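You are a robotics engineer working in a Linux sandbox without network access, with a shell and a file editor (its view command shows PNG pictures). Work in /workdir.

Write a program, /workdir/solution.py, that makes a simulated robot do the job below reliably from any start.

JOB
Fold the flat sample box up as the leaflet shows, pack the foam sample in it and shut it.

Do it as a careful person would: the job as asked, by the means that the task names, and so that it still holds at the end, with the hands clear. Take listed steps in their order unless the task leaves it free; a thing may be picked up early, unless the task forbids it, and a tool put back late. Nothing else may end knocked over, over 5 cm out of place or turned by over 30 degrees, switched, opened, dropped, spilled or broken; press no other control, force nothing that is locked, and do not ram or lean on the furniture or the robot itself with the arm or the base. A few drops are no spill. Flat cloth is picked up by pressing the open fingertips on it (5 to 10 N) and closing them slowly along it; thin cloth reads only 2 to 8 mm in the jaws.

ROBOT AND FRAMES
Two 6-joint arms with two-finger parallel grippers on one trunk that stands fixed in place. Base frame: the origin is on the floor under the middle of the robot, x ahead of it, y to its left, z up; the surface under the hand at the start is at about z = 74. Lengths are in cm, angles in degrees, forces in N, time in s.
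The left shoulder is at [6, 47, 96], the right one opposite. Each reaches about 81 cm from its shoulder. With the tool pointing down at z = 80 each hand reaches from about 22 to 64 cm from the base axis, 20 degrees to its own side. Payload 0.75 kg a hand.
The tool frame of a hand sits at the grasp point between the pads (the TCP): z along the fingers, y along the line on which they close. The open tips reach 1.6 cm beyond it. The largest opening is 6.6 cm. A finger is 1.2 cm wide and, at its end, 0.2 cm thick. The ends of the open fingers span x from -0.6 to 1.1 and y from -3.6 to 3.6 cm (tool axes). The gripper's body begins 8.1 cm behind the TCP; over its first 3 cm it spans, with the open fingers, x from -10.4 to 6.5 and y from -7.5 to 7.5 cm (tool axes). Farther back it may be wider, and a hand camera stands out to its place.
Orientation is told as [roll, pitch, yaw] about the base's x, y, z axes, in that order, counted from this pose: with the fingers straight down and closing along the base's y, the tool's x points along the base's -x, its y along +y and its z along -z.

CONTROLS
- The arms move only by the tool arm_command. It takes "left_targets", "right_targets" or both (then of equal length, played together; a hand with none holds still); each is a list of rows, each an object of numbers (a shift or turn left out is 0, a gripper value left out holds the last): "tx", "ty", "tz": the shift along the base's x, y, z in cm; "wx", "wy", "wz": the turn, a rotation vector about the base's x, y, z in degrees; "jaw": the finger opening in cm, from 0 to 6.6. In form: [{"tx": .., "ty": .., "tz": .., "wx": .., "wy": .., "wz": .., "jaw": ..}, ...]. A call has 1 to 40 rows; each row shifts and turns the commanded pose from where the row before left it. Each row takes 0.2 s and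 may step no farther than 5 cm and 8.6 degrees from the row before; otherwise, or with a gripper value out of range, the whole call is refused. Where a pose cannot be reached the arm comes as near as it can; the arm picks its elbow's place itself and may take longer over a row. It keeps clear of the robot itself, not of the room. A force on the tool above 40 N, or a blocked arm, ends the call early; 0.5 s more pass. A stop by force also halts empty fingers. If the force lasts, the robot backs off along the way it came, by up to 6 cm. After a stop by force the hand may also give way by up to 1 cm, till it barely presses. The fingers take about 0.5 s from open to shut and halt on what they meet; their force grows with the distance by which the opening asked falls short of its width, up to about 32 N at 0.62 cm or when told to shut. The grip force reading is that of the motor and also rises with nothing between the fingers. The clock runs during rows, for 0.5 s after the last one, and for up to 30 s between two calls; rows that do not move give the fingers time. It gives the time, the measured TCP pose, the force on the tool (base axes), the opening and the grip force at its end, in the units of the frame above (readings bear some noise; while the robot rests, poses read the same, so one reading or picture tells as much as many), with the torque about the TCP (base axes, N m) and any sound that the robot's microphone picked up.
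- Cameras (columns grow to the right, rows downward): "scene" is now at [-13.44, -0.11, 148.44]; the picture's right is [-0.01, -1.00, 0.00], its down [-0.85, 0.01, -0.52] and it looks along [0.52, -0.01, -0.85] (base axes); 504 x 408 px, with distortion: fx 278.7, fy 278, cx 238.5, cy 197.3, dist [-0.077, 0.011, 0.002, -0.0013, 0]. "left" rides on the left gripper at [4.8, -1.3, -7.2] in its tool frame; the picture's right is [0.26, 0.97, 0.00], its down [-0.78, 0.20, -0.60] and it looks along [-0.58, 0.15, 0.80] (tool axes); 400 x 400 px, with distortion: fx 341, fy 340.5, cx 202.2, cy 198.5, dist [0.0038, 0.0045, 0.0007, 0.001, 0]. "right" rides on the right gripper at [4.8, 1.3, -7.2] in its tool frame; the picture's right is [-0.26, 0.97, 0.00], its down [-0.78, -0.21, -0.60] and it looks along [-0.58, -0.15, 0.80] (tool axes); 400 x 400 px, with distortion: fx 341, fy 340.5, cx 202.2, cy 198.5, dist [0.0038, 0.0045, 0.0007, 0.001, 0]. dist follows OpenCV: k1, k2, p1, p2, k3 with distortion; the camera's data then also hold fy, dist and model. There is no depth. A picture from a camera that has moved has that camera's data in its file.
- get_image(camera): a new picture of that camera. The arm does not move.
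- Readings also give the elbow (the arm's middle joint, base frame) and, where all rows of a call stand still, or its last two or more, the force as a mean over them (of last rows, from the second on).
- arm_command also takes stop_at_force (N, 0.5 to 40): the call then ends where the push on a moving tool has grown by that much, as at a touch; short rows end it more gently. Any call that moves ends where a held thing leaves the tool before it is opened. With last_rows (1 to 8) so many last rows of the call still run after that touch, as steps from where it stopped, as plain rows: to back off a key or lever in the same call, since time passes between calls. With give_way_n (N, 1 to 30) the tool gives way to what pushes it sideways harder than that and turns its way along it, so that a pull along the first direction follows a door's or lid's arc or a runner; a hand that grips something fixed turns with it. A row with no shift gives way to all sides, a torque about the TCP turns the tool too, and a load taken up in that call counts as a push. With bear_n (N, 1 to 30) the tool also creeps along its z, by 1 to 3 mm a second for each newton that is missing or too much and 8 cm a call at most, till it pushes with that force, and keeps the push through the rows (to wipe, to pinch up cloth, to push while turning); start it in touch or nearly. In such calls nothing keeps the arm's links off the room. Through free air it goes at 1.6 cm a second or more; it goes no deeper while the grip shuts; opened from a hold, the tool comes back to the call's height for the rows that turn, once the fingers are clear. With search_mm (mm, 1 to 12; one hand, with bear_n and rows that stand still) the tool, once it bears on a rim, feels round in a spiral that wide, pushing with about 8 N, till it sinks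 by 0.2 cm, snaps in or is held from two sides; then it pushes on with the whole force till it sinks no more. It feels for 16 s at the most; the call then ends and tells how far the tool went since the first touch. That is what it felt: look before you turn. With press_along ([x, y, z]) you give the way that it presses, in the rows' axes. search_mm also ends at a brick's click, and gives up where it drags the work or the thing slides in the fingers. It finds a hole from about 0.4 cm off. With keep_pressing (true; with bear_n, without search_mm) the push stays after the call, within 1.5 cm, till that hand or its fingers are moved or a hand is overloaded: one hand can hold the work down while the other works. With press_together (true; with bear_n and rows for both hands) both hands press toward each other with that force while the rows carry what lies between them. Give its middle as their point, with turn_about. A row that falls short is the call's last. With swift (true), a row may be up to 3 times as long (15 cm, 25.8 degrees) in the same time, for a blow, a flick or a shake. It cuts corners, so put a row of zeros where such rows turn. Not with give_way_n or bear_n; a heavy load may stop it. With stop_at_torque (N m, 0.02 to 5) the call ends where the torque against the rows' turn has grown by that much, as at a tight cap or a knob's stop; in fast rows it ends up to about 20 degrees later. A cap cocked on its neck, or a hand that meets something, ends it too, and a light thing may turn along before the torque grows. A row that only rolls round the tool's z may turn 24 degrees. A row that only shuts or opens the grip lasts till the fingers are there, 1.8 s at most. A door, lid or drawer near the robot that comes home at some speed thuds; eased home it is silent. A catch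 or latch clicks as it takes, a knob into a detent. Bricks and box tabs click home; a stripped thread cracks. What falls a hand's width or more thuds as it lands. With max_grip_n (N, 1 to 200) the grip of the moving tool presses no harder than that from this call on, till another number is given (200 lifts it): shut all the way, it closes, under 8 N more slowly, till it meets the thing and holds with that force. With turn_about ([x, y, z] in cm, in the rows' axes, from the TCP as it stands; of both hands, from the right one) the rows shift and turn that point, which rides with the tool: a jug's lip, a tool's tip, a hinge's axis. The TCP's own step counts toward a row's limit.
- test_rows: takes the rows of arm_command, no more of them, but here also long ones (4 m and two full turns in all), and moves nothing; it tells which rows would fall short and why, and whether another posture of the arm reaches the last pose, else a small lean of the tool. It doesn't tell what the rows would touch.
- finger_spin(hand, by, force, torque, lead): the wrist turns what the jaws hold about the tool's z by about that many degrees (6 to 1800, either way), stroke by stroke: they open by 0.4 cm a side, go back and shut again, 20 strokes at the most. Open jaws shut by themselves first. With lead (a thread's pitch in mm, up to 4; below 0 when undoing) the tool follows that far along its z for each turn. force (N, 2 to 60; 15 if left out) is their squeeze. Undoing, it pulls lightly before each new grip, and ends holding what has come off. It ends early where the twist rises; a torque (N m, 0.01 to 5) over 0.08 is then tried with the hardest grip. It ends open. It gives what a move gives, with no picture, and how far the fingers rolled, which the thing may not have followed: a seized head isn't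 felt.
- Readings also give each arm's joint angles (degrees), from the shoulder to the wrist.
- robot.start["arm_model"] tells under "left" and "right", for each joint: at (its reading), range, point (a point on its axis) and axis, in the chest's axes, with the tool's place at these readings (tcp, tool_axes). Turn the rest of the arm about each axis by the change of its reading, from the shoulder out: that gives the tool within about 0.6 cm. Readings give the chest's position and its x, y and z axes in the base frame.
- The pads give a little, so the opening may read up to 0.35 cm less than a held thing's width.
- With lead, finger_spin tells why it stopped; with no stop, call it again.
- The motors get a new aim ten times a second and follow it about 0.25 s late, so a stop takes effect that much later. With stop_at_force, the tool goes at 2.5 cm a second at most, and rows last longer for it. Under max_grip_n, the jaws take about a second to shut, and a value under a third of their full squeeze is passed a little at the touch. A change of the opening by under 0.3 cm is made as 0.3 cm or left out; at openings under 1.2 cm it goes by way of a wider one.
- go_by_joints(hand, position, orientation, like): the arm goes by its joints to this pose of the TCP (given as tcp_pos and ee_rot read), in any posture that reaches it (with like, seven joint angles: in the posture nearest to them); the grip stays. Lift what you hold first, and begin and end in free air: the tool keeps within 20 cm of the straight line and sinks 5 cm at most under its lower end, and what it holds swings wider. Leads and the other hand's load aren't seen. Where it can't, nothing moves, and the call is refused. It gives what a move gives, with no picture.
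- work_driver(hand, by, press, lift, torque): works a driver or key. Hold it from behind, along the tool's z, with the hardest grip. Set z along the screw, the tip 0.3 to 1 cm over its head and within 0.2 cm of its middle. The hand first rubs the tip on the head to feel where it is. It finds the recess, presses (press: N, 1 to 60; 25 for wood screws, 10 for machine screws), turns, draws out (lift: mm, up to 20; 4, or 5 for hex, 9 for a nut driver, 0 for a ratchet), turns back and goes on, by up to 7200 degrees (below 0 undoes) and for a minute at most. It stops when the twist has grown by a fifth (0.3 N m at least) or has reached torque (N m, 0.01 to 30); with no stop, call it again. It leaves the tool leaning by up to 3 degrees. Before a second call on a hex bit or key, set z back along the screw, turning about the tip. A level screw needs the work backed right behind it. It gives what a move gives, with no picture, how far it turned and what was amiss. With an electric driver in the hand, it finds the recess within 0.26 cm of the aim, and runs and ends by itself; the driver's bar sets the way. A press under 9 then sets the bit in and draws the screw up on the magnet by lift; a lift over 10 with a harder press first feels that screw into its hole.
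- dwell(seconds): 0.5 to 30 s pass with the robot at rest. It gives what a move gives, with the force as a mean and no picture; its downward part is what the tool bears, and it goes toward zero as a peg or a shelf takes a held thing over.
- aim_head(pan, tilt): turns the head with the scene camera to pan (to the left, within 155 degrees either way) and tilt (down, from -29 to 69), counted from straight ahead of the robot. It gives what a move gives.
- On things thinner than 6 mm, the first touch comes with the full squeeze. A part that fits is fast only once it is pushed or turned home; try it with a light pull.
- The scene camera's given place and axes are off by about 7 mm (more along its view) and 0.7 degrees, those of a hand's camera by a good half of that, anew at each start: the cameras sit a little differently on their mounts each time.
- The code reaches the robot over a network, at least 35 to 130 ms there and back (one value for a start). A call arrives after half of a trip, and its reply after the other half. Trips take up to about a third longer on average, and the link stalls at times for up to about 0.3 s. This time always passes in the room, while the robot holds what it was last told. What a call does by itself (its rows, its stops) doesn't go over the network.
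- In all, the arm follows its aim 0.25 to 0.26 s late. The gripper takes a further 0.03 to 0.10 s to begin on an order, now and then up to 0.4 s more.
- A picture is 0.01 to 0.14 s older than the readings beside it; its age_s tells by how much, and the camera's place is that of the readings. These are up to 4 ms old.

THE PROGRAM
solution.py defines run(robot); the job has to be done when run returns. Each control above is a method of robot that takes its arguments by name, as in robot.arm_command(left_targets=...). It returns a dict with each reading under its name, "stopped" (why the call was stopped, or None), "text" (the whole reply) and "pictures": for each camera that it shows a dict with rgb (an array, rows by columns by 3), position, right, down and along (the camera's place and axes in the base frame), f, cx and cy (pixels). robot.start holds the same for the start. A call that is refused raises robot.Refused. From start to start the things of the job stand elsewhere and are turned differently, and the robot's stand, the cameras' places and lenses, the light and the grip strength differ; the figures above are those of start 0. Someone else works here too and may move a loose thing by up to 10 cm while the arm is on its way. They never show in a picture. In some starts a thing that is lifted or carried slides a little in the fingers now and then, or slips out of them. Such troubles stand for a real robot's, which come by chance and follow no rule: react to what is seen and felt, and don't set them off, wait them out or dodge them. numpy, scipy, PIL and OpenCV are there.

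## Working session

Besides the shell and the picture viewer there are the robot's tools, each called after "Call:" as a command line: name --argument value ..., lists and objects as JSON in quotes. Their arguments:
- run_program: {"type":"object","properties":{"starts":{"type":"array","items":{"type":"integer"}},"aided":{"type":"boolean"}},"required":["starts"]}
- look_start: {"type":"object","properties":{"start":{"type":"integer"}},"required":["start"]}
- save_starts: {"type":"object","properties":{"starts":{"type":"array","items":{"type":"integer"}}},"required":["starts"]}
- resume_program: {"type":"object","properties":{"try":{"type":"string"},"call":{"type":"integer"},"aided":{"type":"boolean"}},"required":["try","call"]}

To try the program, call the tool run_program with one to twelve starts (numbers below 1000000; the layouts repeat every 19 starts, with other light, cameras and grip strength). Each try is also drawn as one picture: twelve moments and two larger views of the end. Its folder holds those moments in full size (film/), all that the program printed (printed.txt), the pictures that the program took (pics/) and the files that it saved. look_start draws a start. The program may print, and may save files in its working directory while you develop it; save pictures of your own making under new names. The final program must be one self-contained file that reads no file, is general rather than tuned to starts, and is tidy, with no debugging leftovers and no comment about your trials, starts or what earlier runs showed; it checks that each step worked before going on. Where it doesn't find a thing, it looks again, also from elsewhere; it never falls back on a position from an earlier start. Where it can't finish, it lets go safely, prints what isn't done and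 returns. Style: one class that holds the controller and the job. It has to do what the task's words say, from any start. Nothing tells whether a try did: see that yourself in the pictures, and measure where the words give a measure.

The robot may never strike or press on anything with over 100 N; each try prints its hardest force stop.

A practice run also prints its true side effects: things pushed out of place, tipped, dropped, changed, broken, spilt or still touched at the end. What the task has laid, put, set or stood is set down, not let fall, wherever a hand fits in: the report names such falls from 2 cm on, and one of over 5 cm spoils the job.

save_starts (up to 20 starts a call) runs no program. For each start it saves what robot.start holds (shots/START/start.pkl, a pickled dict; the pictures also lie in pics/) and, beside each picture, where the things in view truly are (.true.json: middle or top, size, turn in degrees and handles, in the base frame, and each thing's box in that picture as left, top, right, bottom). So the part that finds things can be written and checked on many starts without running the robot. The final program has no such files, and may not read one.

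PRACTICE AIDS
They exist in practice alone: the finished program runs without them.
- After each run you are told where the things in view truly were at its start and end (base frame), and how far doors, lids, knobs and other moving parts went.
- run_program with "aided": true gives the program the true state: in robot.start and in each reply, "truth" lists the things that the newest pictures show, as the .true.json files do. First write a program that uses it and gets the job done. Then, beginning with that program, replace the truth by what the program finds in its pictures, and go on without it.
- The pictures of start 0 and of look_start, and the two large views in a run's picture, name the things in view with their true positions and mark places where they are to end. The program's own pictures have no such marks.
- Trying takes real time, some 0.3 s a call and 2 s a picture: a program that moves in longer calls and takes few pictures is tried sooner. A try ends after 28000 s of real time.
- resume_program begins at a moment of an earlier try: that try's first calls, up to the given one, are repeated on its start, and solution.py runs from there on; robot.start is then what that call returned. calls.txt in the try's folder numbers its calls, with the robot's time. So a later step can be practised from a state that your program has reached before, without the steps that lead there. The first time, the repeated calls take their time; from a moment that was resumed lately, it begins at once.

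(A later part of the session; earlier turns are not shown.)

```bash
cd /workdir; cat src/a_head.py src/b_arm.py
```

```text
"""Folds the flat sample box as its leaflet shows, packs the foam sample in it and shuts it.

Lengths are in cm and angles in degrees. Poses are 4 x 4 matrices. The box's frame lies on the
table under the middle of its floor, with y toward the lid and x toward the far side wall.
"""
import itertools
import re

import cv2
import numpy as np
from scipy.ndimage import distance_transform_edt, map_coordinates
from scipy.optimize import least_squares
from scipy.spatial.transform import Rotation

HANDS = ('left', 'right')
SIGN = {'left': 1, 'right': -1}
OTHER = {'left': 'right', 'right': 'left'}
TABLE = 74.0
OPEN = 6.6
CARD = 0.16

# The arms: play in each joint, and sag for each cm by which the hand's weight levers on it.
PLAY = np.array([0.16, 1.2, 0.4, 0.22, 0.22, 0.19])
SAG = np.array([0.0, 0.028, 0.013, 0.06, 0.017, 0.0])
# The middle of a fingertip's edge, and balls (x, y, z, radius) round the gripper's body, in tool axes.
TIP = np.array([0.3, 0.0, 1.6])
BODY = np.array([(0, -5.2, -9.6, 2.7), (0, -1.8, -9.6, 2.7), (0, 1.8, -9.6, 2.7), (0, 5.2, -9.6, 2.7),
                 (5.2, 0, -7.8, 2.2), (-7.8, 0, -11.5, 3.0), (-4, 0, -12.5, 2.5),
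                 (0, 0, -13.5, 3.5), (0, 0, -17, 3.5), (0, 0, -20, 3.6)])
# The front edge and the top of the robot's own platform.
PLATFORM = (17.0, 83.5)
# The table's depth and width, the leaflet's width and height, and the foam's length, width and
# height with the height of its base and the width of its ridge.
TABLE_TOP = (61, 122)
LEAFLET = (42, 27)
FOAM = (11.0, 5.6, 3.4, 2.0, 1.8)
# The colours of the card, the table and all grey things under white light.
COLOURS = np.array([(1.14, 1, 0.755), (0.77, 1, 0.81), (1, 1, 1)])
# The points of a plan view of the table.
PLAN = np.dstack(np.meshgrid(np.arange(0, 100, 0.5), np.arange(-70, 85, 0.5), [TABLE], indexing='ij'))

# The cut of the card. For each panel: its parent, a point on its crease, the direction in which
# it leads away from that crease, and its outline, all as the card lies flat.
PANELS = {
    'floor': (None, (0, 0), (0, 1), [(-9.62, -9.05), (9.62, -9.05), (9.62, 8.85), (-9.62, 8.85)]),
    'front': ('floor', (0, -9.05), (0, -1), [(-9.65, -14.3), (9.65, -14.3), (9.65, -9.05), (-9.65, -9.05)]),
    'top': ('front', (0, -14.3), (0, -1), [(-9.38, -14.8), (9.38, -14.8), (9.38, -14.3), (-9.38, -14.3)]),
    'inner': ('top', (0, -14.8), (0, -1), [(-9.07, -19.85), (9.07, -19.85), (9.38, -14.8), (-9.38, -14.8)]),
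    'back': ('floor', (0, 8.85), (0, 1), [(-9.6, 8.85), (9.6, 8.85), (9.6, 14.0), (-9.6, 14.0)]),
    'lid': ('back', (0, 14.0), (0, 1), [(-9.25, 14.0), (9.25, 14.0), (9.25, 31.15), (-9.25, 31.15)]),
    'flap': ('lid', (0, 31.15), (0, 1), [(-8.85, 31.15), (8.85, 31.15), (7.65, 35.58), (-7.65, 35.58)]),
}
for _end, _s in (('far', 1), ('near', -1)):
    for _name, _parent, _at, _way, _outline in (
            ('side', 'floor', (9.62, 0), (1, 0), [(9.62, -8.85), (14.78, -8.85), (14.78, 8.62), (9.62, 8.62)]),
            ('front ear', f'{_end} side', (12, -8.85), (0, -1),
             [(9.81, -14.9), (13.62, -14.9), (14.64, -12.88), (14.64, -8.85), (9.81, -8.85)]),
            ('back ear', f'{_end} side', (12, 8.62), (0, 1),
             [(9.81, 8.62), (14.64, 8.62), (14.64, 12.2), (13.64, 14.23), (9.81, 14.23)]),
            ('wing', 'lid', (9.25, 22), (1, 0), [(9.25, 14.42), (9.9, 14.5), (10.81, 14.95), (12.17, 16.41),
                                                 (13.74, 19.27), (13.74, 28.88), (9.25, 30.65)])):
        PANELS[f'{_end} {_name}'] = (_parent, (_s * _at[0], _at[1]), (_s * _way[0], _way[1]),
                                     [(_s * x, y) for x, y in _outline[::_s]])
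NAMES = list(PANELS)
SIDES, WINGS = ('far side', 'near side'), ('far wing', 'near wing')
WIDTH = {'far side': 5.16, 'near side': 5.16, 'inner': 5.05}
# Where along the front wall the right hand works on it.
PINCH = 4.5
# Room (cm, or thirds of a joint's degrees) with which the box is left where it is, and beyond which more is no better.
ENOUGH, AMPLE = 2.0, 3.5


def unit(v):
    v = np.asarray(v, float)
    return v / np.linalg.norm(v, axis=-1, keepdims=True)


def pose(at=(0, 0, 0), turn=(0, 0, 0)):
    """The pose with this place and this rotation vector."""
    T = np.eye(4)
    T[:3, :3] = cv2.Rodrigues(np.radians(np.asarray(turn, float)))[0]
    T[:3, 3] = at
    return T


def level(place):
    """The pose on the table at (x, y, yaw)."""
    return pose((*place[:2], TABLE), (0, 0, place[2]))


def place_of(T):
    return np.r_[T[:2, 3], np.degrees(np.arctan2(T[1, 0], T[0, 0]))]


def inverse(T):
    return np.linalg.inv(T)


def carry(T, points):
    return np.asarray(points, float) @ T[:3, :3].T + T[:3, 3]


def turn_of(R):
    return Rotation.from_matrix(R[..., :3, :3]).as_rotvec(degrees=True)


def spin(axis, angles):
    """Rotation matrices about the y (1) or z (2) axis."""
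    c, s = np.cos(np.radians(angles)), np.sin(np.radians(angles))
    i, j = (axis + 1) % 3, (axis + 2) % 3
    R = np.zeros(np.shape(angles) + (3, 3))
    R[..., axis, axis] = 1
    R[..., i, i], R[..., j, j], R[..., i, j], R[..., j, i] = c, c, -s, s
    return R


def sin(a):
    return np.sin(np.radians(a))


def cos(a):
    return np.cos(np.radians(a))


def heading(a):
    """The direction at this angle in a crease's frame."""
    return np.array([cos(a), 0, sin(a)])


def within(frame, way):
    return [(frame @ T, jaw) for T, jaw in way]


def rectangle(length, width):
    return np.array([(-1, -1), (1, -1), (1, 1), (-1, 1)]) * (length, width) / 2


def climb(score, x, steps, levels):
    """The best score near x and where it is, found along each axis in turn with ever shorter steps."""
    x = np.array(x, float)
    best = score(x)
    for moves in np.diag(steps) / 2.0 ** np.arange(levels)[:, None, None]:
        for _ in range(4):
            before = best
            for move in moves:
                for step in (move, -move):
                    start = best
                    while (value := score(x + step)) > best:
                        best, x = value, x + step
                    if best > start:
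                        break
            if best == before:
                break
    return best, x


class Stuck(Exception):
    """A step could not be carried out."""


class BoxPacker:
    """The controller of the two arms, their eyes and the job."""

    def __init__(self, robot):
        self.robot = robot
        self.links, self.limits = {}, {}
        self.q, self.aim, self.slack, self.bias, self.goal, self.jaw = {}, {}, {}, {}, {}, {}
        # For the hands that bear on something: by how many degrees the shoulder is aimed too low.
        self.pressing = {}
        self.carrying = set()
        self.flip = dict.fromkeys(HANDS, 0)
        # Corrections: for each camera its turn and shift on its mount, for each arm its joints' offsets.
        self.mount = {name: np.zeros(6) for name in HANDS + ('scene',)}
        self.offset = {h: np.zeros(6) for h in HANDS}
        self.sightings, self.backdrop, self.hues = [], {}, {}
        self.box = None
        self.fold = dict.fromkeys(NAMES, 0.0)
        self.table = self.leaflet = self.foam = None
        self.head, self.clicks, self.packed = None, 0, False
        self.reading = robot.start
        for h in HANDS:
            self.measure_arm(h, robot.start)
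            self.restart_arm(h)
        self.cut_edges()

    # ------------------------------------------------------------------ kinematics

    def measure_arm(self, h, start):
        model, joints = start['arm_model'][h], [0, 1, 3, 4, 5, 6]
        points = np.array(model['point'])[joints]
        upper, fore, hand = np.diff([points[1], points[2], points[4], model['tcp']], axis=0)
        lean = np.degrees(np.arccos(unit(upper)[2])) - model['at'][1]
        self.links[h] = (points[1] + start['chest position'], *np.linalg.norm([upper, fore, hand], axis=1), lean)
        self.limits[h] = np.array(model['range'])[joints].T

    def chain(self, h, q):
        """The tool's poses, and the places of shoulder, elbow and wrist, at these joint angles."""
        shoulder, upper, fore, hand, lean = self.links[h]
        q, s = np.asarray(q, float), -SIGN[h]
        pan = spin(2, s * q[..., 0])
        elbow = shoulder + upper * (pan @ spin(1, q[..., 1] + lean))[..., 2]
        forearm = pan @ spin(1, q[..., 1] + q[..., 2])
        wrist = elbow + fore * forearm[..., 2]
        T = np.zeros(q.shape[:-1] + (4, 4))
        T[..., :3, :3] = forearm @ spin(2, s * q[..., 3]) @ spin(1, q[..., 4]) @ spin(2, s * q[..., 5])
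        T[..., :3, 3] = wrist + hand * T[..., :3, 2]
        T[..., 3, 3] = 1
        return T, shoulder, elbow, wrist

    def fk(self, h, q):
        return self.chain(h, q)[0]

    def ik(self, h, T):
        """Joint angles for these poses, elbow up and wrist bent down; an arm too short is stretched."""
        shoulder, upper, fore, hand, lean = self.links[h]
        T, s = np.asarray(T), -SIGN[h]
        w = T[..., :3, 3] - hand * T[..., :3, 2] - shoulder
        pan = np.degrees(np.arctan2(w[..., 1], w[..., 0]))
        bend = np.degrees(np.arccos(np.clip(((w * w).sum(-1) - upper ** 2 - fore ** 2) / (2 * upper * fore), -1, 1)))
        lift = np.degrees(np.arctan2(np.hypot(w[..., 0], w[..., 1]), w[..., 2])
                          - np.arctan2(fore * sin(bend), upper + fore * cos(bend)))
        W = np.swapaxes(spin(2, pan) @ spin(1, lift + bend), -1, -2) @ T[..., :3, :3]
        wrist = np.degrees([s * np.arctan2(W[..., 1, 2], W[..., 0, 2]), np.arccos(np.clip(W[..., 2, 2], -1, 1)),
                            s * np.arctan2(W[..., 2, 1], -W[..., 2, 0])])
        return np.stack([s * pan, lift - lean, bend + lean, *wrist], -1)

    def leeway(self, h, q):
        """How many degrees a run of joint angles keeps from the limits, a stretched arm and a straight wrist."""
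        q = np.atleast_2d(q)
        low, high = self.limits[h] + self.offset[h]
        room = min((q - low).min(), (high - q).min(), q[:, 2].min() - 28, q[:, 4].min() - 12)
        return -90 if len(q) > 1 and np.abs(np.diff(q, axis=0)).max() > 120 else room

    def tool(self, h):
        """Where the tool truly is."""
        return self.fk(h, self.q[h] + self.offset[h])

    def sag(self, h, q):
        T, shoulder, elbow, wrist = self.chain(h, q)
        across = spin(2, -SIGN[h] * q[0])[:, 1]
        forearm = unit(wrist - elbow)
        axes = [across, across, across, -SIGN[h] * forearm, unit(np.cross(forearm, T[:3, 2])), across]
        weight = carry(T, (0, 0, -11))
        levers = np.cross(axes, weight - np.array([shoulder, shoulder, elbow, wrist, wrist, wrist]))
        return -SAG * levers[:, 2]

    # ------------------------------------------------------------------ motion

    def read_joints(self, h):
        r = self.reading
        T = pose(r[f'{h}_tcp_pos'])
        T[:3, :3] = Rotation.from_euler('xyz', r[f'{h}_ee_rot'], degrees=True).as_matrix() * [-1, 1, -1]
        T[:3, :3] = np.array(r['chest axes']) @ T[:3, :3]
        T[:3, 3] = np.array(r['chest axes']) @ T[:3, 3]
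        coarse = np.array(r[f'{h}_joint angles'])[[0, 1, 3, 4, 5, 6]]
        return coarse + np.clip(self.ik(h, T) - coarse, -0.05, 0.05)

    def restart_arm(self, h):
        """Takes up an arm's state from its readings alone."""
        self.q[h] = self.read_joints(h)
        self.aim[h] = self.q[h] - self.sag(h, self.q[h])
        self.slack[h], self.bias[h] = np.zeros(6), np.zeros(6)
        self.goal[h] = self.q[h] + self.offset[h]
        self.jaw[h] = min(OPEN, max(0.0, self.reading[f'{h}_opening']))

    def rows_for(self, h, steps):
        """For each step the rows that bring the joints there in spite of their play and sag, and how far they go."""
        rows, at, went = [], self.q[h].copy(), np.zeros(6)
        for goal, jaw in steps:
            change = goal - self.offset[h] - at
            moves = np.abs(change) > 0.06
            went = np.where(moves, np.where(went * change > 0, went, 0) + change, went)
            at = np.where(moves, at + change, at)
            self.slack[h] = np.where(moves, PLAY * np.sign(change), self.slack[h])
            if self.pressing.get(h):
                self.slack[h][1] = PLAY[1]
            aim = at + self.slack[h] - self.sag(h, at) - self.bias[h]
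            aim[1] += self.pressing.get(h, 0)
            old, new = self.fk(h, [self.aim[h], aim])
            step = np.r_[new[:3, 3] - old[:3, 3], turn_of(new[:3, :3] @ old[:3, :3].T)]
            parts = int(max(np.linalg.norm(step[:3]) / 4.95, np.linalg.norm(step[3:]) / 8.5)) + 1
            row = dict(zip(('tx', 'ty', 'tz', 'wx', 'wy', 'wz'), map(float, step / parts)))
            if jaw != self.jaw[h]:
                row['jaw'] = float(jaw)
            rows.append([row] * parts)
            self.aim[h], self.goal[h], self.jaw[h] = aim, goal, jaw
        return rows, went

    def play(self, h, steps, **options):
        """Plays a list of (joint angles, jaw), and learns from where the joints end."""
        done = 0
        while done < len(steps):
            groups, went = self.rows_for(h, steps[done:done + 32])
            rows, owners = sum(groups, []), np.repeat(done + np.arange(len(groups)), [len(g) for g in groups])
            done += len(groups)
            for i in range(0, len(rows), 40):
                try:
                    reply = self.robot.arm_command(**{f'{h}_targets': rows[i:i + 40]}, **options)
                except self.robot.Refused as refusal:
                    self.restart_arm(h)
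                    raise Stuck(f'a move was refused: {refusal}') from None
                self.note(reply, h if i + 40 >= len(rows) else None, went)
                trouble = reply['stopped'] or ('short by' in reply['text'] and 'out of reach')
                if not trouble:
                    continue
                jaw = self.jaw[h]
                self.restart_arm(h)
                if 'left the tool' not in trouble or h in self.carrying:
                    self.jaw[h] = jaw
                    raise Stuck(f'a move ended early: {trouble}')
                # Jaws that only brushed or squashed something: the move goes on.
                done = owners[i + int(re.search(r'stopped in row (\d+)', reply['text'])[1]) - 1]
                self.jaw[h] = None
                break

    def note(self, reading, moved=None, went=0):
        self.reading = reading
        self.clicks += ' '.join(re.findall('heard: (.*)', reading['text'])).count('click')
        for h in HANDS:
            self.q[h] = self.read_joints(h)
            if h == moved or h not in self.pressing:
                behind = self.aim[h] + self.sag(h, self.q[h]) + self.bias[h] - self.q[h]
                sliding = (np.abs(went) > 0.4) & (h == moved)
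                self.slack[h] = np.where(sliding, self.slack[h], np.clip(behind, -PLAY, PLAY))
                if h == moved and h not in self.pressing:
                    self.bias[h] = np.clip(self.bias[h] + self.slack[h] - behind, -1.2, 1.2)

    def dwell(self, seconds):
        self.note(self.robot.dwell(seconds=seconds))

    def line(self, h, way, step, start=None):
        """The steps along straight lines through the (pose, jaw) of this way."""
        T, jaw = start or (self.fk(h, self.goal[h]), self.jaw[h])
        poses, jaws = [], []
        for U, opening in way:
            shift, turn = U[:3, 3] - T[:3, 3], turn_of(U[:3, :3] @ T[:3, :3].T)
            count = int(max(np.linalg.norm(shift) / step, np.linalg.norm(turn) / 6)) + 1
            for f in np.arange(1, count + 1) / count:
                poses.append(pose(T[:3, 3] + f * shift, f * turn) @ pose(turn=turn_of(T)))
                jaws.append(opening if f == 1 else jaw + f * (opening - jaw))
            T, jaw = U, opening
        return list(zip(self.ik(h, poses), jaws))

    def move(self, h, way, step=1.5, **options):
        """Moves a hand along a way: a list of (pose, jaw)."""
        self.play(h, self.line(h, way, step), **options)

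    def miss(self, h):
        """By how much the fingertips fall short of where they were sent."""
        return carry(self.fk(h, self.goal[h]), TIP) - carry(self.tool(h), TIP)

    def settle(self, h, within=0.13):
        for _ in range(3):
            if np.linalg.norm(self.miss(h)) > within:
                self.play(h, [(self.goal[h], self.jaw[h])])

    # ------------------------------------------------------------------ keeping clear

    def balls(self, h, q, jaw):
        """Centres and radii of balls that cover the fingers (the first eight), the gripper and the arm."""
        T, shoulder, elbow, wrist = self.chain(h, np.atleast_2d(q))
        fingers = [(TIP[0], s * (jaw / 2 + 0.1 + 0.17 * d), TIP[2] - d, 0.4 + 0.26 * d)
                   for d in (0.5, 2, 4, 6.5) for s in (1, -1)]
        local = np.r_[fingers, BODY]
        hand = local[:, :3] @ np.swapaxes(T[:, :3, :3], 1, 2) + T[:, None, :3, 3]
        arm = [wrist + f * (elbow - wrist) for f in (0.17, 0.35, 0.55, 0.78, 1)] + [(elbow + shoulder) / 2]
        return np.concatenate([hand, np.stack(arm, 1)], 1), np.r_[local[:, 3], [3.8] * len(arm)]

    def room(self, h, q, jaw=OPEN, other=None, transit=False):
        """The least gap to the furniture and the other arm; in transit also to the box and the foam."""
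        centres, radii = self.balls(h, q, jaw)
        x, z = centres[..., 0], centres[..., 2]
        gaps = [np.hypot(np.maximum(x - PLATFORM[0], 0), np.maximum(z - PLATFORM[1], 0)) - radii,
                (z - TABLE - radii)[:, 0 if transit else 8:]]
        gaps.append(self.leaflet_gap(centres) - radii)
        if not transit:
            gaps.append(self.on_table(centres[:, :2][z[:, :2] < TABLE + 0.8]) + 1)
        if other is not False:
            theirs, sizes = self.balls(OTHER[h], self.goal[OTHER[h]] if other is None else other, OPEN)
            gaps.append(np.linalg.norm(centres[:, :, None] - theirs[:, None], axis=-1) - radii[:, None] - sizes)
        if transit and self.box is not None:
            things = self.standing_points()
            gaps.append(np.linalg.norm(centres[:, :18, None] - things, axis=-1) - radii[:18, None])
        return min(g.min(initial=99) for g in gaps)

    def leaflet_gap(self, points):
        """How far these points are from the leaflet, which leans back on its stand."""
        if self.leaflet is None:
            return np.full(np.shape(points)[:-1], 99.0)
        u, v, w = np.moveaxis(carry(inverse(self.leaflet), points), -1, 0)
        beyond = np.array([w * sin(15) - u * cos(15), np.abs(v) - LEAFLET[0] / 2, w - LEAFLET[1]])
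        return np.linalg.norm(np.maximum(beyond, 0), axis=0) + np.minimum(beyond.max(0), 0)

    def standing_points(self):
        points = self.edge_points(self.box, self.fold)[0][::2]
        points = points[points[:, 2] > TABLE + 1]
        if self.foam is not None:
            top = list(itertools.product(np.linspace(-5.5, 5.5, 6), (-2.8, 0, 2.8), [3.4]))
            points = np.r_[points, carry(self.foam, top)]
        return points

    def sweep(self, points):
        """Joint angles along straight lines in joint space, in steps that fit a row."""
        steps = []
            count = int(np.linalg.norm((b - a) * [2.2, 2.2, 1.5, 1, 1.1, 1]) / 7) + 1
            steps += list(a + (b - a) * (np.arange(1, count + 1) / count)[:, None])
        return np.array(steps)

    def home(self, h):
        """Joint angles with the hand drawn back to its own side, out of the scene camera's view of the box."""
        return self.ik(h, pose((31, SIGN[h] * 40, 104), (0, 180, 0)))

    def route(self, h, q):
        """A way through free air to these joint angles, over the top or by way of home if need be."""
        def raised(p, by):
            T = self.fk(h, p)
            T[:3, 3] += by * unit([0, 0, 1] - T[:3, 2])
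            return self.ik(h, T)

        start = self.goal[h]
        need = min(2.0, self.room(h, start, self.jaw[h], transit=True), self.room(h, q, self.jaw[h], transit=True))
        vias = [[]] + [[raised(start, by), raised(q, by)] for by in (4, 9, 16)]
        vias += [[raised(start, by), self.home(h), raised(q, by)] for by in (5, 12)]
        best = None
        for via in vias:
            steps = self.sweep([start, *via, q])
            gap = min(self.room(h, steps, self.jaw[h], transit=True),
                      self.leeway(h, via) + 8 if via else 99)
            if gap > need - 0.3:
                return steps
            if best is None or gap > best[0]:
                best = gap, steps
        if best[0] < min(0, need - 1):
            raise Stuck(f'the {h} hand finds no free way')
        return best[1]

    def travel(self, h, q, jaw=None):
        self.play(h, [(p, self.jaw[h] if jaw is None else jaw) for p in self.route(h, q)])
```

```bash
cd /workdir; cat src/c_eye.py
```

```text
    # ------------------------------------------------------------------ the card's shape

    def cut_edges(self):
        """Samples along the outlines of all panels, with their outward directions."""
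        points, normals, owners = [], [], []
        self.sides = np.zeros((len(NAMES), 7, 3))
        for k, name in enumerate(NAMES):
            outline = np.array(PANELS[name][3], float)
            for i, (a, b) in enumerate(zip(outline, np.roll(outline, -1, 0))):
                length, out = np.linalg.norm(b - a), unit([b[1] - a[1], a[0] - b[0]])
                self.sides[k, i] = *out, -out @ a
                for f in np.linspace(0.3, length - 0.3, int(length / 0.55)) / length:
                    p = a + f * (b - a)
                    if not (p[1] < -19.8 and 3.2 < abs(p[0]) < 7.4):    # the tabs
                        points.append((*p, CARD / 2))
                        normals.append((*out, 0))
                        owners.append(k)
        self.samples, self.normals, self.owners = np.array(points), np.array(normals), np.array(owners)

    @staticmethod
    def panel_poses(box, fold):
        """For each panel, the pose that takes it from the flat card to where it is."""
        poses = {}
        for name, (parent, at, way, _) in PANELS.items():
            if parent is None:
                poses[name] = box
                continue
            crease = np.array([*at, CARD / 2])
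            T = pose(turn=fold[name] * np.array([way[1], -way[0], 0]))
            T[:3, 3] = crease - T[:3, :3] @ crease
            poses[name] = poses[parent] @ T
        return poses

    def edge_points(self, box, fold):
        """The samples in the room, their outward directions and their panels' normals."""
        T = np.array(list(self.panel_poses(box, fold).values()))[self.owners]
        return (np.einsum('nij,nj->ni', T[:, :3, :3], self.samples) + T[:, :3, 3],
                np.einsum('nij,nj->ni', T[:, :3, :3], self.normals), T[:, :3, 2])

    def hits(self, box, fold, eye, points):
        """For the rays from the eye through these points: at how many times that distance each panel is met."""
        back = inverse(np.array(list(self.panel_poses(box, fold).values())))
        origin = back[:, :3, :3] @ eye + back[:, :3, 3]
        ray = (points - eye) @ np.swapaxes(back[:, :3, :3], 1, 2)
        far = (CARD / 2 - origin[:, None, 2]) / np.where(ray[..., 2] == 0, 1e-9, ray[..., 2])
        met = origin[:, None] + far[..., None] * ray
        met[..., 2] = 1
        within = (met @ np.swapaxes(self.sides, 1, 2)).max(-1) <= 0
        return np.where(within & (far > 0), far, np.inf).T

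    # ------------------------------------------------------------------ cameras

    def snap(self, camera):
        view = dict(self.robot.get_image(camera=camera)['pictures'][camera], name=camera)
        if camera in HANDS:
            view['q'], view['jaw'] = self.q[camera].copy(), self.reading[f'{camera}_opening']
        return self.develop(view)

    @staticmethod
    def hand_camera(h, mount):
        """A hand camera's pose in its tool's frame."""
        s = SIGN[h]
        T = pose((4.81, -1.29 * s, -7.17))
        T[:3, :3] = Rotation.from_matrix(np.transpose([(0.2558 * s, 0.9667, 0), (-0.776, 0.2053 * s, -0.5964),
                                                       (-0.5765, 0.1528 * s, 0.8027)])).as_matrix()
        return T @ pose(mount[3:], mount[:3])

    def camera(self, view, mount=None, offset=None):
        """The true pose of the camera that took this view."""
        name = view['name']
        mount = self.mount[name] if mount is None else mount
        if name in HANDS:
            q = view['q'] + (self.offset[name] if offset is None else offset)
            return self.fk(name, q) @ self.hand_camera(name, mount)
        axes = np.transpose([view['right'], view['down'], view['along']])
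        return pose(view['position'], turn_of(axes)) @ pose(mount[3:], mount[:3])

    @staticmethod
    def project(view, eye, points):
        """Pixels of these points; those far outside the lens's field come out as nan."""
        p = (np.asarray(points, float) - eye[:3, 3]) @ eye[:3, :3]
        depth = np.where(p[..., 2] > 0.6 * np.hypot(p[..., 0], p[..., 1]), p[..., 2], np.nan)
        x, y = p[..., 0] / depth, p[..., 1] / depth
        k1, k2, p1, p2, k3 = view['dist']
        r = x * x + y * y
        return np.stack([view['f'] * (x * k + 2 * p1 * x * y + p2 * (r + 2 * x * x)) + view['cx'],
                         view['fy'] * (y * k + p1 * (r + 2 * y * y) + 2 * p2 * x * y) + view['cy']], -1)

    @staticmethod
    def sample(image, pixels):
        """The image's values at these pixels (a grid of them); nan outside it."""
        pixels = np.nan_to_num(pixels, nan=-9).astype(np.float32)
        return cv2.remap(image, pixels[..., 0], pixels[..., 1], cv2.INTER_LINEAR, borderValue=(np.nan,) * 3)

    def palette(self, name, rgb):
        """The colours in which this camera shows the card, the table and grey things, by all its pictures so far."""
        smooth = cv2.blur(rgb, (5, 5))[::2, ::2].reshape(-1, 3)
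        counts = np.histogram2d(*np.log(smooth[:, ::2] / smooth[:, 1:2]).T, 121, [(-0.605, 0.605)] * 2)[0]
        counts = self.hues[name] = self.hues.get(name, 0) + cv2.GaussianBlur(counts, (0, 0), 2)
        best = (-np.inf,)
        for saturation in np.arange(0.55, 1.3, 0.1):
            cells = np.round(100 * saturation * np.log(COLOURS[:, ::2])).astype(int) + 60
            fit = sum(np.log(counts[i - 15:i + 16, j - 15:j + 16] + 3) for i, j in cells)
            if fit.max() > best[0]:
                best = fit.max(), cells + np.unravel_index(fit.argmax(), fit.shape) - 15
        grid, colours = np.indices(counts.shape).reshape(2, -1).T, []
        for cell in best[1]:
            weights = (counts.ravel() + 1) * np.exp(-((grid - cell) ** 2).sum(1) / 32)
            red, blue = (weights @ grid / weights.sum() - 60) / 100
            colours.append(np.exp([red, 0, blue]))
        return np.array(colours)

    def develop(self, view):
        """Adds to a view the images that the searches work on."""
        rgb = cv2.GaussianBlur(view['rgb'].astype(np.float32), (0, 0), 0.6) + 1
        colours = self.palette(view['name'], rgb)
        parts = np.float32(rgb @ inverse(colours))
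        card, table, grey = np.clip((parts + (0, 0, 6)) / (rgb[..., 1:2] + 6), 0, 1).transpose(2, 0, 1)
        light = rgb[..., 1] / np.percentile(rgb[..., 1], 70)
        kind = card - table * np.clip((light - 0.27) / 0.1, 0, 1)
        redness = (parts[..., 0] - parts[..., 1]) / np.percentile(rgb[..., 1], 70)
        view.update(cues=np.float32(np.dstack([kind, redness, light])), grey=np.float32(grey), blue=rgb[..., 2])
        return view

    def plan_view(self, view, image, height=0.0):
        """The image laid on a level plane: rows are x from 0, columns y from -70, two to the cm."""
        return np.nan_to_num(self.sample(image, self.project(view, self.camera(view), PLAN + (0, 0, height))))

    @staticmethod
    def match(plan, areas, yaws):
        """Where a pattern of (weight, outline, border) lies best on a plan view: its score and its pose."""
        size = int(2 * max(np.linalg.norm(outline, axis=1).max() + border for _, outline, border in areas)) + 2
        plan, best = np.pad(np.float32(plan), size), (-np.inf,)
        for yaw in yaws:
            pattern = np.zeros((2 * size + 1,) * 2, np.float32)
            for weight, outline, border in areas:
                corners = [np.int32(16 * (size + 2 * np.array(outline) @ spin(2, yaw)[:2, :2].T))[:, ::-1]]
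                cv2.fillPoly(pattern, corners, weight, shift=4)
                if border:
                    cv2.polylines(pattern, corners, True, weight, int(4 * border), shift=4)
            _, score, _, (column, row) = cv2.minMaxLoc(cv2.matchTemplate(plan, pattern, cv2.TM_CCORR))
            best = max(best, (score / np.abs(pattern).sum(), *PLAN[row, column, :2], yaw))
        return best[0], level(best[1:])

    # ------------------------------------------------------------------ finding things

    def find_table(self, view):
        """The pose of the table's middle and that of the middle of the leaflet's foot."""
        kind, grey = self.plan_view(view, view['cues'][..., 0]), self.plan_view(view, view['grey'])
        eye = self.camera(view)[:3, 3]
        shown = PLAN[..., 0] > eye[0] + (PLATFORM[0] - eye[0]) * (eye[2] - TABLE) / (eye[2] - PLATFORM[1])
        top = (np.abs(kind) > 0.5) & (grey < 0.5)
        bright = self.plan_view(view, view['cues'][..., 2]) > 0.65
        _, table = self.match(shown * np.where(top, 1, -0.5 * bright), [(1, rectangle(*TABLE_TOP), 0)], np.arange(-70, 71, 1.5))
        foot = [(1, rectangle(3, LEAFLET[0] + 6) - (1, 0), 0), (-1, rectangle(2, LEAFLET[0]) + (1, 0), 0)]
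        within = (np.abs(carry(inverse(table), PLAN)[..., :2]) < np.subtract(TABLE_TOP, 6) / 2).all(-1)
        score, leaflet = self.match(top - 1.0 * (bright & within & (grey > 0.5)), foot,
                                    turn_of(table)[2] + np.arange(-30, 31))
        return table, leaflet if score > 0.55 else None

    def find_box(self, view):
        """The pose of the box, with its folds as they were last known, in a scene view; or None."""
        guess = level((35, 10, 0)) if self.box is None else self.box
        eye, outlines = self.camera(view)[:3, 3], []
        for name, T in self.panel_poses(guess, self.fold).items():
            ray = carry(T, np.c_[PANELS[name][3], np.zeros(len(PANELS[name][3]))]) - eye
            outlines.append(carry(inverse(guess), eye + ray * (TABLE - eye[2]) / ray[:, 2:])[:, :2])
        yaws = np.arange(0, 360, 3) if self.box is None else turn_of(guess)[2] + np.arange(-48, 49, 3)
        score, box = self.match(self.plan_view(view, view['cues'][..., 0]),
                                [(-1, o, 2.5) for o in outlines] + [(1, o, 0) for o in outlines], yaws)
        return box if score > 0.33 else None

    def find_foam(self, view):
        """The rough pose of the foam in a scene view, or None."""
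        kind = self.plan_view(view, view['cues'][..., 0], 2.5)
        blue = self.plan_view(view, view['blue'], 2.5)
        white = (np.abs(kind) < 0.5) & (blue > 1.35 * np.median(blue[kind < -0.6]))
        white &= self.on_table(PLAN) > 1
        outline = rectangle(*FOAM[:2])
        plan = 2.0 * white - 1
        if self.leaflet is not None:
            ahead, aside, _ = carry(inverse(self.leaflet), PLAN).transpose(2, 0, 1)
            plan[(ahead > -2) & (np.abs(aside) < LEAFLET[0] / 2 + 2)] = 0
        score, foam = self.match(plan, [(-1, outline, 2), (1, outline, 0)], np.arange(0, 180, 6))
        return self.fit_foam(view, foam) if score > 0.55 else None

    def fit_foam(self, view, foam):
        """The foam's pose near this one: its upper faces are white and nothing beyond its outline is."""
        eye = self.camera(view)
        length, width, height, base, ridge = FOAM
        tops = [np.c_[rectangle(length, width), [base] * 4],
                np.c_[rectangle(length, ridge) + (0, (width - ridge) / 2), [height] * 4]]
        blocks = [np.r_[top, top * (1, 1, 0)] for top in tops]
        tops[0][:, 1] = np.minimum(tops[0][:, 1], width / 2 - 2 * ridge)
        around = self.project(view, eye, carry(foam, blocks[0] * (1.5, 2, 1.5)))
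        if np.isnan(around).any():
            return None
        corner, step = around.min(0), np.ptp(around, axis=0).max() / 150
        blue = self.sample(view['blue'], corner + step * np.dstack(np.meshgrid(*[np.arange(150)] * 2)))
        white = np.clip((blue / np.nanpercentile(blue, 95) - 0.66) / 0.2, 0, 1)
        covered = np.isnan(blue) | (blue < 0.25 * np.nanpercentile(blue, 95))
        white, dark = np.where(covered, 0.3, [white, 1 - white])

        def mask(T, solids):
            image = np.zeros((150, 150), np.uint8)
            for solid in solids:
                pixels = np.nan_to_num(self.project(view, eye, carry(T, solid)) - corner) / step
                cv2.fillConvexPoly(image, cv2.convexHull(np.int32(16 * pixels)), 255, cv2.LINE_AA, 4)
            return image / 255

        def score(x):
            T = foam @ pose((*x[:2], 0), (0, 0, x[2]))
            return -(dark * mask(T, tops) + white * (1 - mask(T, blocks))).sum() / mask(T, blocks).sum()

        best, x = max((climb(score, (0, 0, yaw), (0.8, 0.8, 6), 5) for yaw in (0, 180)), key=lambda fit: fit[0])
        return foam @ pose((*x[:2], 0), (0, 0, x[2])) if best > -0.3 else None

    def on_table(self, points):
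        """How far these points lie within the table's edges."""
        return (np.divide(TABLE_TOP, 2) - np.abs(carry(inverse(self.table), points)[..., :2])).min(-1)

    # ------------------------------------------------------------------ following the folds

    def profiles(self, view, eye, box, fold, offsets):
        """Looks across each edge sample that should show in this view, at these offsets from it.

        Gives the samples' numbers, the pixels looked at, and for each of these how much it looks like that edge:
        below zero where the wrong things lie on its two sides, zero where an arm covers it.
        """
        points, outward, normals = self.edge_points(box, fold)
        ray = points - eye[:3, 3]
        distance = np.linalg.norm(ray, axis=1, keepdims=True)
        across = unit(np.cross(ray, np.cross(normals, outward)))
        across *= np.sign((across * outward).sum(1, keepdims=True) + 1e-9)
        gap = across * np.maximum(1.3 * distance / view['f'], 0.2)
        met = self.hits(box, fold, eye[:3, 3], np.r_[points - gap, points + gap]).reshape(2, len(points), -1)
        first, depth = met.argmin(2), met.min(2)
        faces = np.array([T[:3, 2] for T in self.panel_poses(box, fold).values()])[first]
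        upward = -faces[..., 2] * np.sign((faces * ray).sum(-1))
        rim, contrast = np.isinf(depth[1]), upward[0] - upward[1]
        shown = np.flatnonzero((first[0] == self.owners) & np.isfinite(depth[0]) & (rim | (np.abs(contrast) > 0.35)))
        if not len(shown):
            return shown, np.zeros((0, len(offsets), 2)), np.zeros((0, len(offsets)))
        line = points[shown, None] + across[shown, None] * np.array(offsets)[:, None]
        pixels = [self.project(view, eye, line + s * gap[shown, None]) for s in (-1, 1)]
        (kind, red, light), (kind_out, red_out, light_out) = (np.moveaxis(self.sample(view['cues'], p), -1, 0) for p in pixels)
        rim, brighter = rim[shown, None], np.sign(contrast[shown, None])
        kinds = np.minimum(kind, np.where(rim, -kind_out, kind_out))
        step = np.where(rim, (red - red_out) / 1.2, brighter * (light - light_out) / 0.3 - 0.2)
        return shown, np.mean(pixels, 0), np.nan_to_num(np.where(kinds > 0.1, step, np.minimum(kinds, 0)))

    def agreement(self, views, box, fold, slack):
        """For each edge sample in these views, how well it is borne out within the slack: from -1 to 1."""
        return np.concatenate([np.clip(2 * self.profiles(view, self.camera(view), box, fold, (-slack, 0, slack))[2].max(1),
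                                       -1, 1) for view in views])

    def refine(self, views, free, reach, expected):
        """Moves the box and its free folds so that their edges meet those found within reach in the views."""
        offsets, matches = np.linspace(-reach, reach, 21), []
        for view in views:
            eye = self.camera(view)
            shown, pixels, likeness = self.profiles(view, eye, self.box, self.fold, offsets)
            peak = likeness.max(1, keepdims=True)
            near = np.abs(offsets - offsets[likeness.argmax(1), None]) < 0.5
            weights = near * np.maximum(likeness - 0.7 * peak, 0) + 1e-9
            found = (peak[:, 0] > 0.35) & (weights[:, [0, -1]].max(1) < 0.2 * peak[:, 0]) & np.isfinite(pixels).all((1, 2))
            targets = (weights[..., None] * pixels).sum(1) / weights.sum(1, keepdims=True)
            span = pixels[:, -1] - pixels[:, 0]
            scale = 2 * reach * span / (span * span).sum(1, keepdims=True)
            matches.append((view, eye, shown[found], targets[found], scale[found]))
        count = 3 + len(free)
        start = np.r_[place_of(self.box), [self.fold[name] for name in free], np.zeros(6 * len(views))]
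        centre = np.r_[start[:3], expected, start[count:]]
        spread = np.r_[2, 2, 8, [12] * len(free), *[([0.4] * 3 + [0.15] * 3) if v['name'] in HANDS else [0.01] * 6 for v in views]]

        def errors(x):
            points = self.edge_points(level(x[:3]), {**self.fold, **dict(zip(free, x[3:]))})[0]
            out = [(x - centre) / spread]
            for (view, eye, shown, targets, scale), slip in zip(matches, x[count:].reshape(-1, 6)):
                e = ((self.project(view, eye @ pose(slip[3:], slip[:3]), points[shown]) - targets) * scale).sum(1)
                out.append(np.nan_to_num(4 * e / (1 + (4 * e / reach) ** 2) ** 0.35))
            return np.concatenate(out)

        fit = least_squares(errors, start, x_scale=spread, max_nfev=5, diff_step=None)
        self.box = level(fit.x[:3])
        self.fold.update(zip(free, fit.x[3:]))

    def track(self, views, free):
        """Fits the box's pose and the free folds (name: range) to these views; tells whether they bear it out."""
        expected = [self.fold[name] for name in free]
        found = self.find_box(views[0]) if views[0]['name'] == 'scene' else None
        if found is not None and (self.agreement(views[:1], found, self.fold, 0.7).sum()
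                                  > self.agreement(views[:1], self.box, self.fold, 0.7).sum() + 15):
            self.box = found
        self.refine(views[:1], {}, 1.3, [])
        for (name, (low, high)), usual in zip(free.items(), expected):
            self.fold[name] = max([usual, *np.arange(low, high + 1, 4)], key=lambda a: self.agreement(
                views, self.box, {**self.fold, name: a}, 0.15).sum() - 4 * np.tanh(abs(a - usual) / 20))
        for reach in (1.3, 0.7):
            self.refine(views, free, reach, expected)
        marks = self.agreement(views[:1], self.box, self.fold, 0.4)
        return (marks > 0.5).sum(), (marks < -0.5).sum()

    # ------------------------------------------------------------------ the flat card as a target

    def outline_edges(self, view, eye, points, outward, reach):
        """Where the card meets the table within reach (pixels) of these points, along the outline's normals."""
        at = self.project(view, eye, points)
        along = unit(self.project(view, eye, points + 0.01 * np.cross([0, 0, 1], outward)) - at)
        normal = along[:, ::-1] * [-1, 1]
        steps = np.arange(-reach - 3, reach + 3.01, 0.5)
        red = self.sample(view['cues'][..., 1], at[:, None] + steps[:, None] * normal[:, None])
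        drop = np.where((red[:, :-12] > 0.3) & (red[:, 12:] < -0.25), red[:, 4:-8] - red[:, 8:-4], -1)
        first = np.nan_to_num(drop, nan=-1).argmax(1)
        ramp = np.take_along_axis(red, first[:, None] + np.arange(13), 1)
        with np.errstate(all='ignore'):
            share = np.clip((ramp - ramp[:, -1:]) / (ramp[:, :1] - ramp[:, -1:]), 0, 1)
        edge = steps[first] + (share.sum(1) - 0.5) / 2
        found = (drop[np.arange(len(first)), first] > 0.2) & np.isfinite(edge)
        return points[found], (at + edge[:, None] * normal)[found], normal[found]

    def flat_outline(self):
        """The samples on the outline of the flat card as a whole, on its upper face."""
        flat = dict.fromkeys(NAMES, 0.0)
        beyond = self.hits(np.eye(4), flat, np.array([0, 0, 99.0]), self.samples + 0.4 * self.normals)
        free = np.isinf(beyond).all(1)
        return self.samples[free] + [0, 0, CARD / 2], self.normals[free]

    def sight_flat(self, view, reaches):
        """The camera's pose in the flat card's frame and a matrix that weighs errors in it, or None."""
        guess = inverse(self.box) @ self.camera(view)
        outline = self.flat_outline()
        x, prior = np.zeros(6), np.diag(1 / np.array([3.5, 3.5, 3.5, 1, 1, 1]) ** 2)
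        for reach in reaches:
            points, pixels, normals = self.outline_edges(view, guess @ pose(x[3:], x[:3]), *outline, reach)
            if len(points) < 20:
                return None

            def errors(x):
                return ((self.project(view, guess @ pose(x[3:], x[:3]), points) - pixels) * normals).sum(1)

            for i in range(3):
                e = errors(x)
                J = np.transpose([(errors(x + 0.001 * d) - e) / 0.001 for d in np.eye(6)])
                weight = 0.25 / (e ** 2 + max(reach / 4 / (1 + i), 0.4) ** 2)
                known = J.T @ (J * weight[:, None])
                x -= np.linalg.solve(known + prior, J.T @ (weight * e) + prior @ x)
        if np.mean(np.abs(e) < 1) < 0.8:
            return None
        spread = inverse(known + 1e-4 * np.eye(6)) + np.diag([0.12] * 3 + [0.06] * 3) ** 2
        return guess @ pose(x[3:], x[:3]), np.linalg.cholesky(inverse(spread)).T

    # ------------------------------------------------------------------ calibration

    @staticmethod
    def finger_outline():
        """Points on the outline of the open fingers as their camera sees them, in tool axes."""
        points = [(x, 3.3, 1.6) for x in np.linspace(-0.04, 0.63, 5)]
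        points += [(-0.184 - 0.35 * d, 3.3 + 0.091 * d, 1.6 - d) for d in np.linspace(0.3, 3, 7)]
        points += [(0.776 + 0.222 * d, 3.497 + 0.373 * d, 1.6 - d) for d in np.linspace(0.3, 1.7, 5)]
        return np.r_[points, np.multiply(points, [1, -1, 1])]

    def finger_distances(self, h):
        """For each pixel, its distance from the outline of what stayed dark in all of this hand's views."""
        light = cv2.GaussianBlur(self.backdrop[h], (0, 0), 0.8)
        dark = cv2.morphologyEx((light < 0.45 * np.median(light[:200])).astype(np.uint8), cv2.MORPH_OPEN, np.ones((3, 3)))
        _, labels, stats, _ = cv2.connectedComponentsWithStats(dark)
        dark = (stats[:, 4] > 4000)[labels] & (labels > 0)
        return np.where(dark, 0.5 - distance_transform_edt(dark), distance_transform_edt(~dark) - 0.5)

    def add_sighting(self, view, place):
        """Uses a view of the flat card, lying at its place of this number, for the calibration."""
        name = view['name']
        if name in HANDS and view['jaw'] > OPEN - 0.05:
            self.backdrop[name] = np.maximum(self.backdrop.get(name, 0), view['rgb'].max(2))
        sighting = self.sight_flat(view, (40, 25, 15, 8, 4, 3, 3) if name in HANDS else (8, 4, 3, 2))
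        if sighting is not None:
            self.sightings.append((view, place, *sighting))
        return sighting is not None

    def calibrate(self):
        """Fits the cameras' mounts, the joints' offsets and the card's places to all sightings."""
        places = sorted({s[1] for s in self.sightings})
        views = {s[0]['name']: s[0] for s in self.sightings}
        fingers = {h: self.finger_distances(h) for h in self.backdrop if h in views}
        outline = self.finger_outline()
        joints, hand, head = [1.2, 1.2, 1.2, 3, 3, 3], [0.25] * 3 + [0.33] * 3, [0.6] * 3 + [0.6, 0.6, 1]

        def unpack(x):
            cards = {p: pose((*c[:2], TABLE), (0, 0, c[2])) for p, c in zip(places, x[30:].reshape(-1, 3))}
            return dict(zip(HANDS + ('scene',), x[12:30].reshape(3, 6))), dict(zip(HANDS, x[:12].reshape(2, 6))), cards

        def errors(x):
            mounts, offsets, cards = unpack(x)
            out = [x[:30] / np.r_[joints, joints, hand, hand, head]]
            for view, place, seen, weight in self.sightings:
                D = inverse(cards[place] @ seen) @ self.camera(view, mounts[view['name']], offsets.get(view['name']))
                e = weight @ np.r_[np.degrees(cv2.Rodrigues(D[:3, :3])[0][:, 0]), D[:3, 3]]
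                out.append(e / (1 + e @ e / 25) ** 0.25)
            for h, distances in fingers.items():
                pixels = self.project(views[h], self.hand_camera(h, mounts[h]), outline)
                e = map_coordinates(distances, np.nan_to_num(pixels).T[::-1], order=1, mode='nearest')
                out.append(0.3 * e / (1 + e * e) ** 0.25)
            return np.concatenate(out)

        cards = {place: self.camera(view) @ inverse(seen) for view, place, seen, _ in self.sightings[::-1]}
        x = np.concatenate([*self.offset.values(), *self.mount.values(),
                            *[(*cards[p][:2, 3], turn_of(cards[p])[2]) for p in places]])
        fit = least_squares(errors, x, max_nfev=12, ftol=1e-3)
        self.mount, offsets, cards = unpack(fit.x)
        for h in HANDS:
            self.goal[h] = self.goal[h] + offsets[h] - self.offset[h]
        self.offset, self.box = offsets, cards[places[-1]]
        return fit

    def lookouts(self, h):
        """Joint angles from which this hand has a good view of the flat card's outline."""
        rng, found = np.random.default_rng(0), []
        outline = carry(self.box, self.flat_outline()[0])
        outline = outline[outline[:, 0] > PLATFORM[0] + 3]
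        view = dict(f=1, fy=1, cx=0, cy=0, dist=np.zeros(5))
        for _ in range(1500):
            at = carry(self.box, rng.uniform((-14, -28, 8), (14, 22, 20)))
            lean = rng.uniform(-25, 25, 2) - (15 * SIGN[h], 0)
            q = self.ik(h, pose(at, (*lean, 0)) @ pose(turn=(0, 0, rng.uniform(-180, 180))) @ pose(turn=(0, 180, 0)))
            if self.leeway(h, q) < 10:
                continue
            u, v = self.project(view, self.fk(h, q) @ self.hand_camera(h, self.mount[h]), outline).T
            seen = outline[(np.maximum(np.abs(u), np.abs(v)) < 0.55) & ((v < -0.3) | (np.abs(u) < 0.2)), :2]
            if len(seen) > 50 and np.linalg.eigvalsh(np.cov(seen.T))[0] > 8 and self.room(h, q, transit=True) > 4:
                found.append(q)
        return np.array(found)

    def survey(self, h, place, count):
        """Looks at the flat card with this hand from poses that differ as much as may be."""
        choices = self.lookouts(h)
        if not len(choices):
            return
        weights = np.array([1.5, 1.5, 1, 1, 1, 0.35])
        taken = [s[0]['q'] for s in self.sightings if s[0]['name'] == h]
        picks = []
        for _ in range(count):
            if taken + picks:
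                apart = np.linalg.norm((choices[:, None] - np.array(taken + picks)) * weights, axis=-1).min(1)
            else:
                apart = self.fk(h, choices)[:, 2, 3]
            picks.append(choices[apart.argmax()])
        while picks:
            q = picks.pop(int(np.argmin(np.linalg.norm(np.array(picks) - self.goal[h], axis=1))))
            self.travel(h, q, OPEN)
            if self.add_sighting(self.snap(h), place):
                self.calibrate()
```

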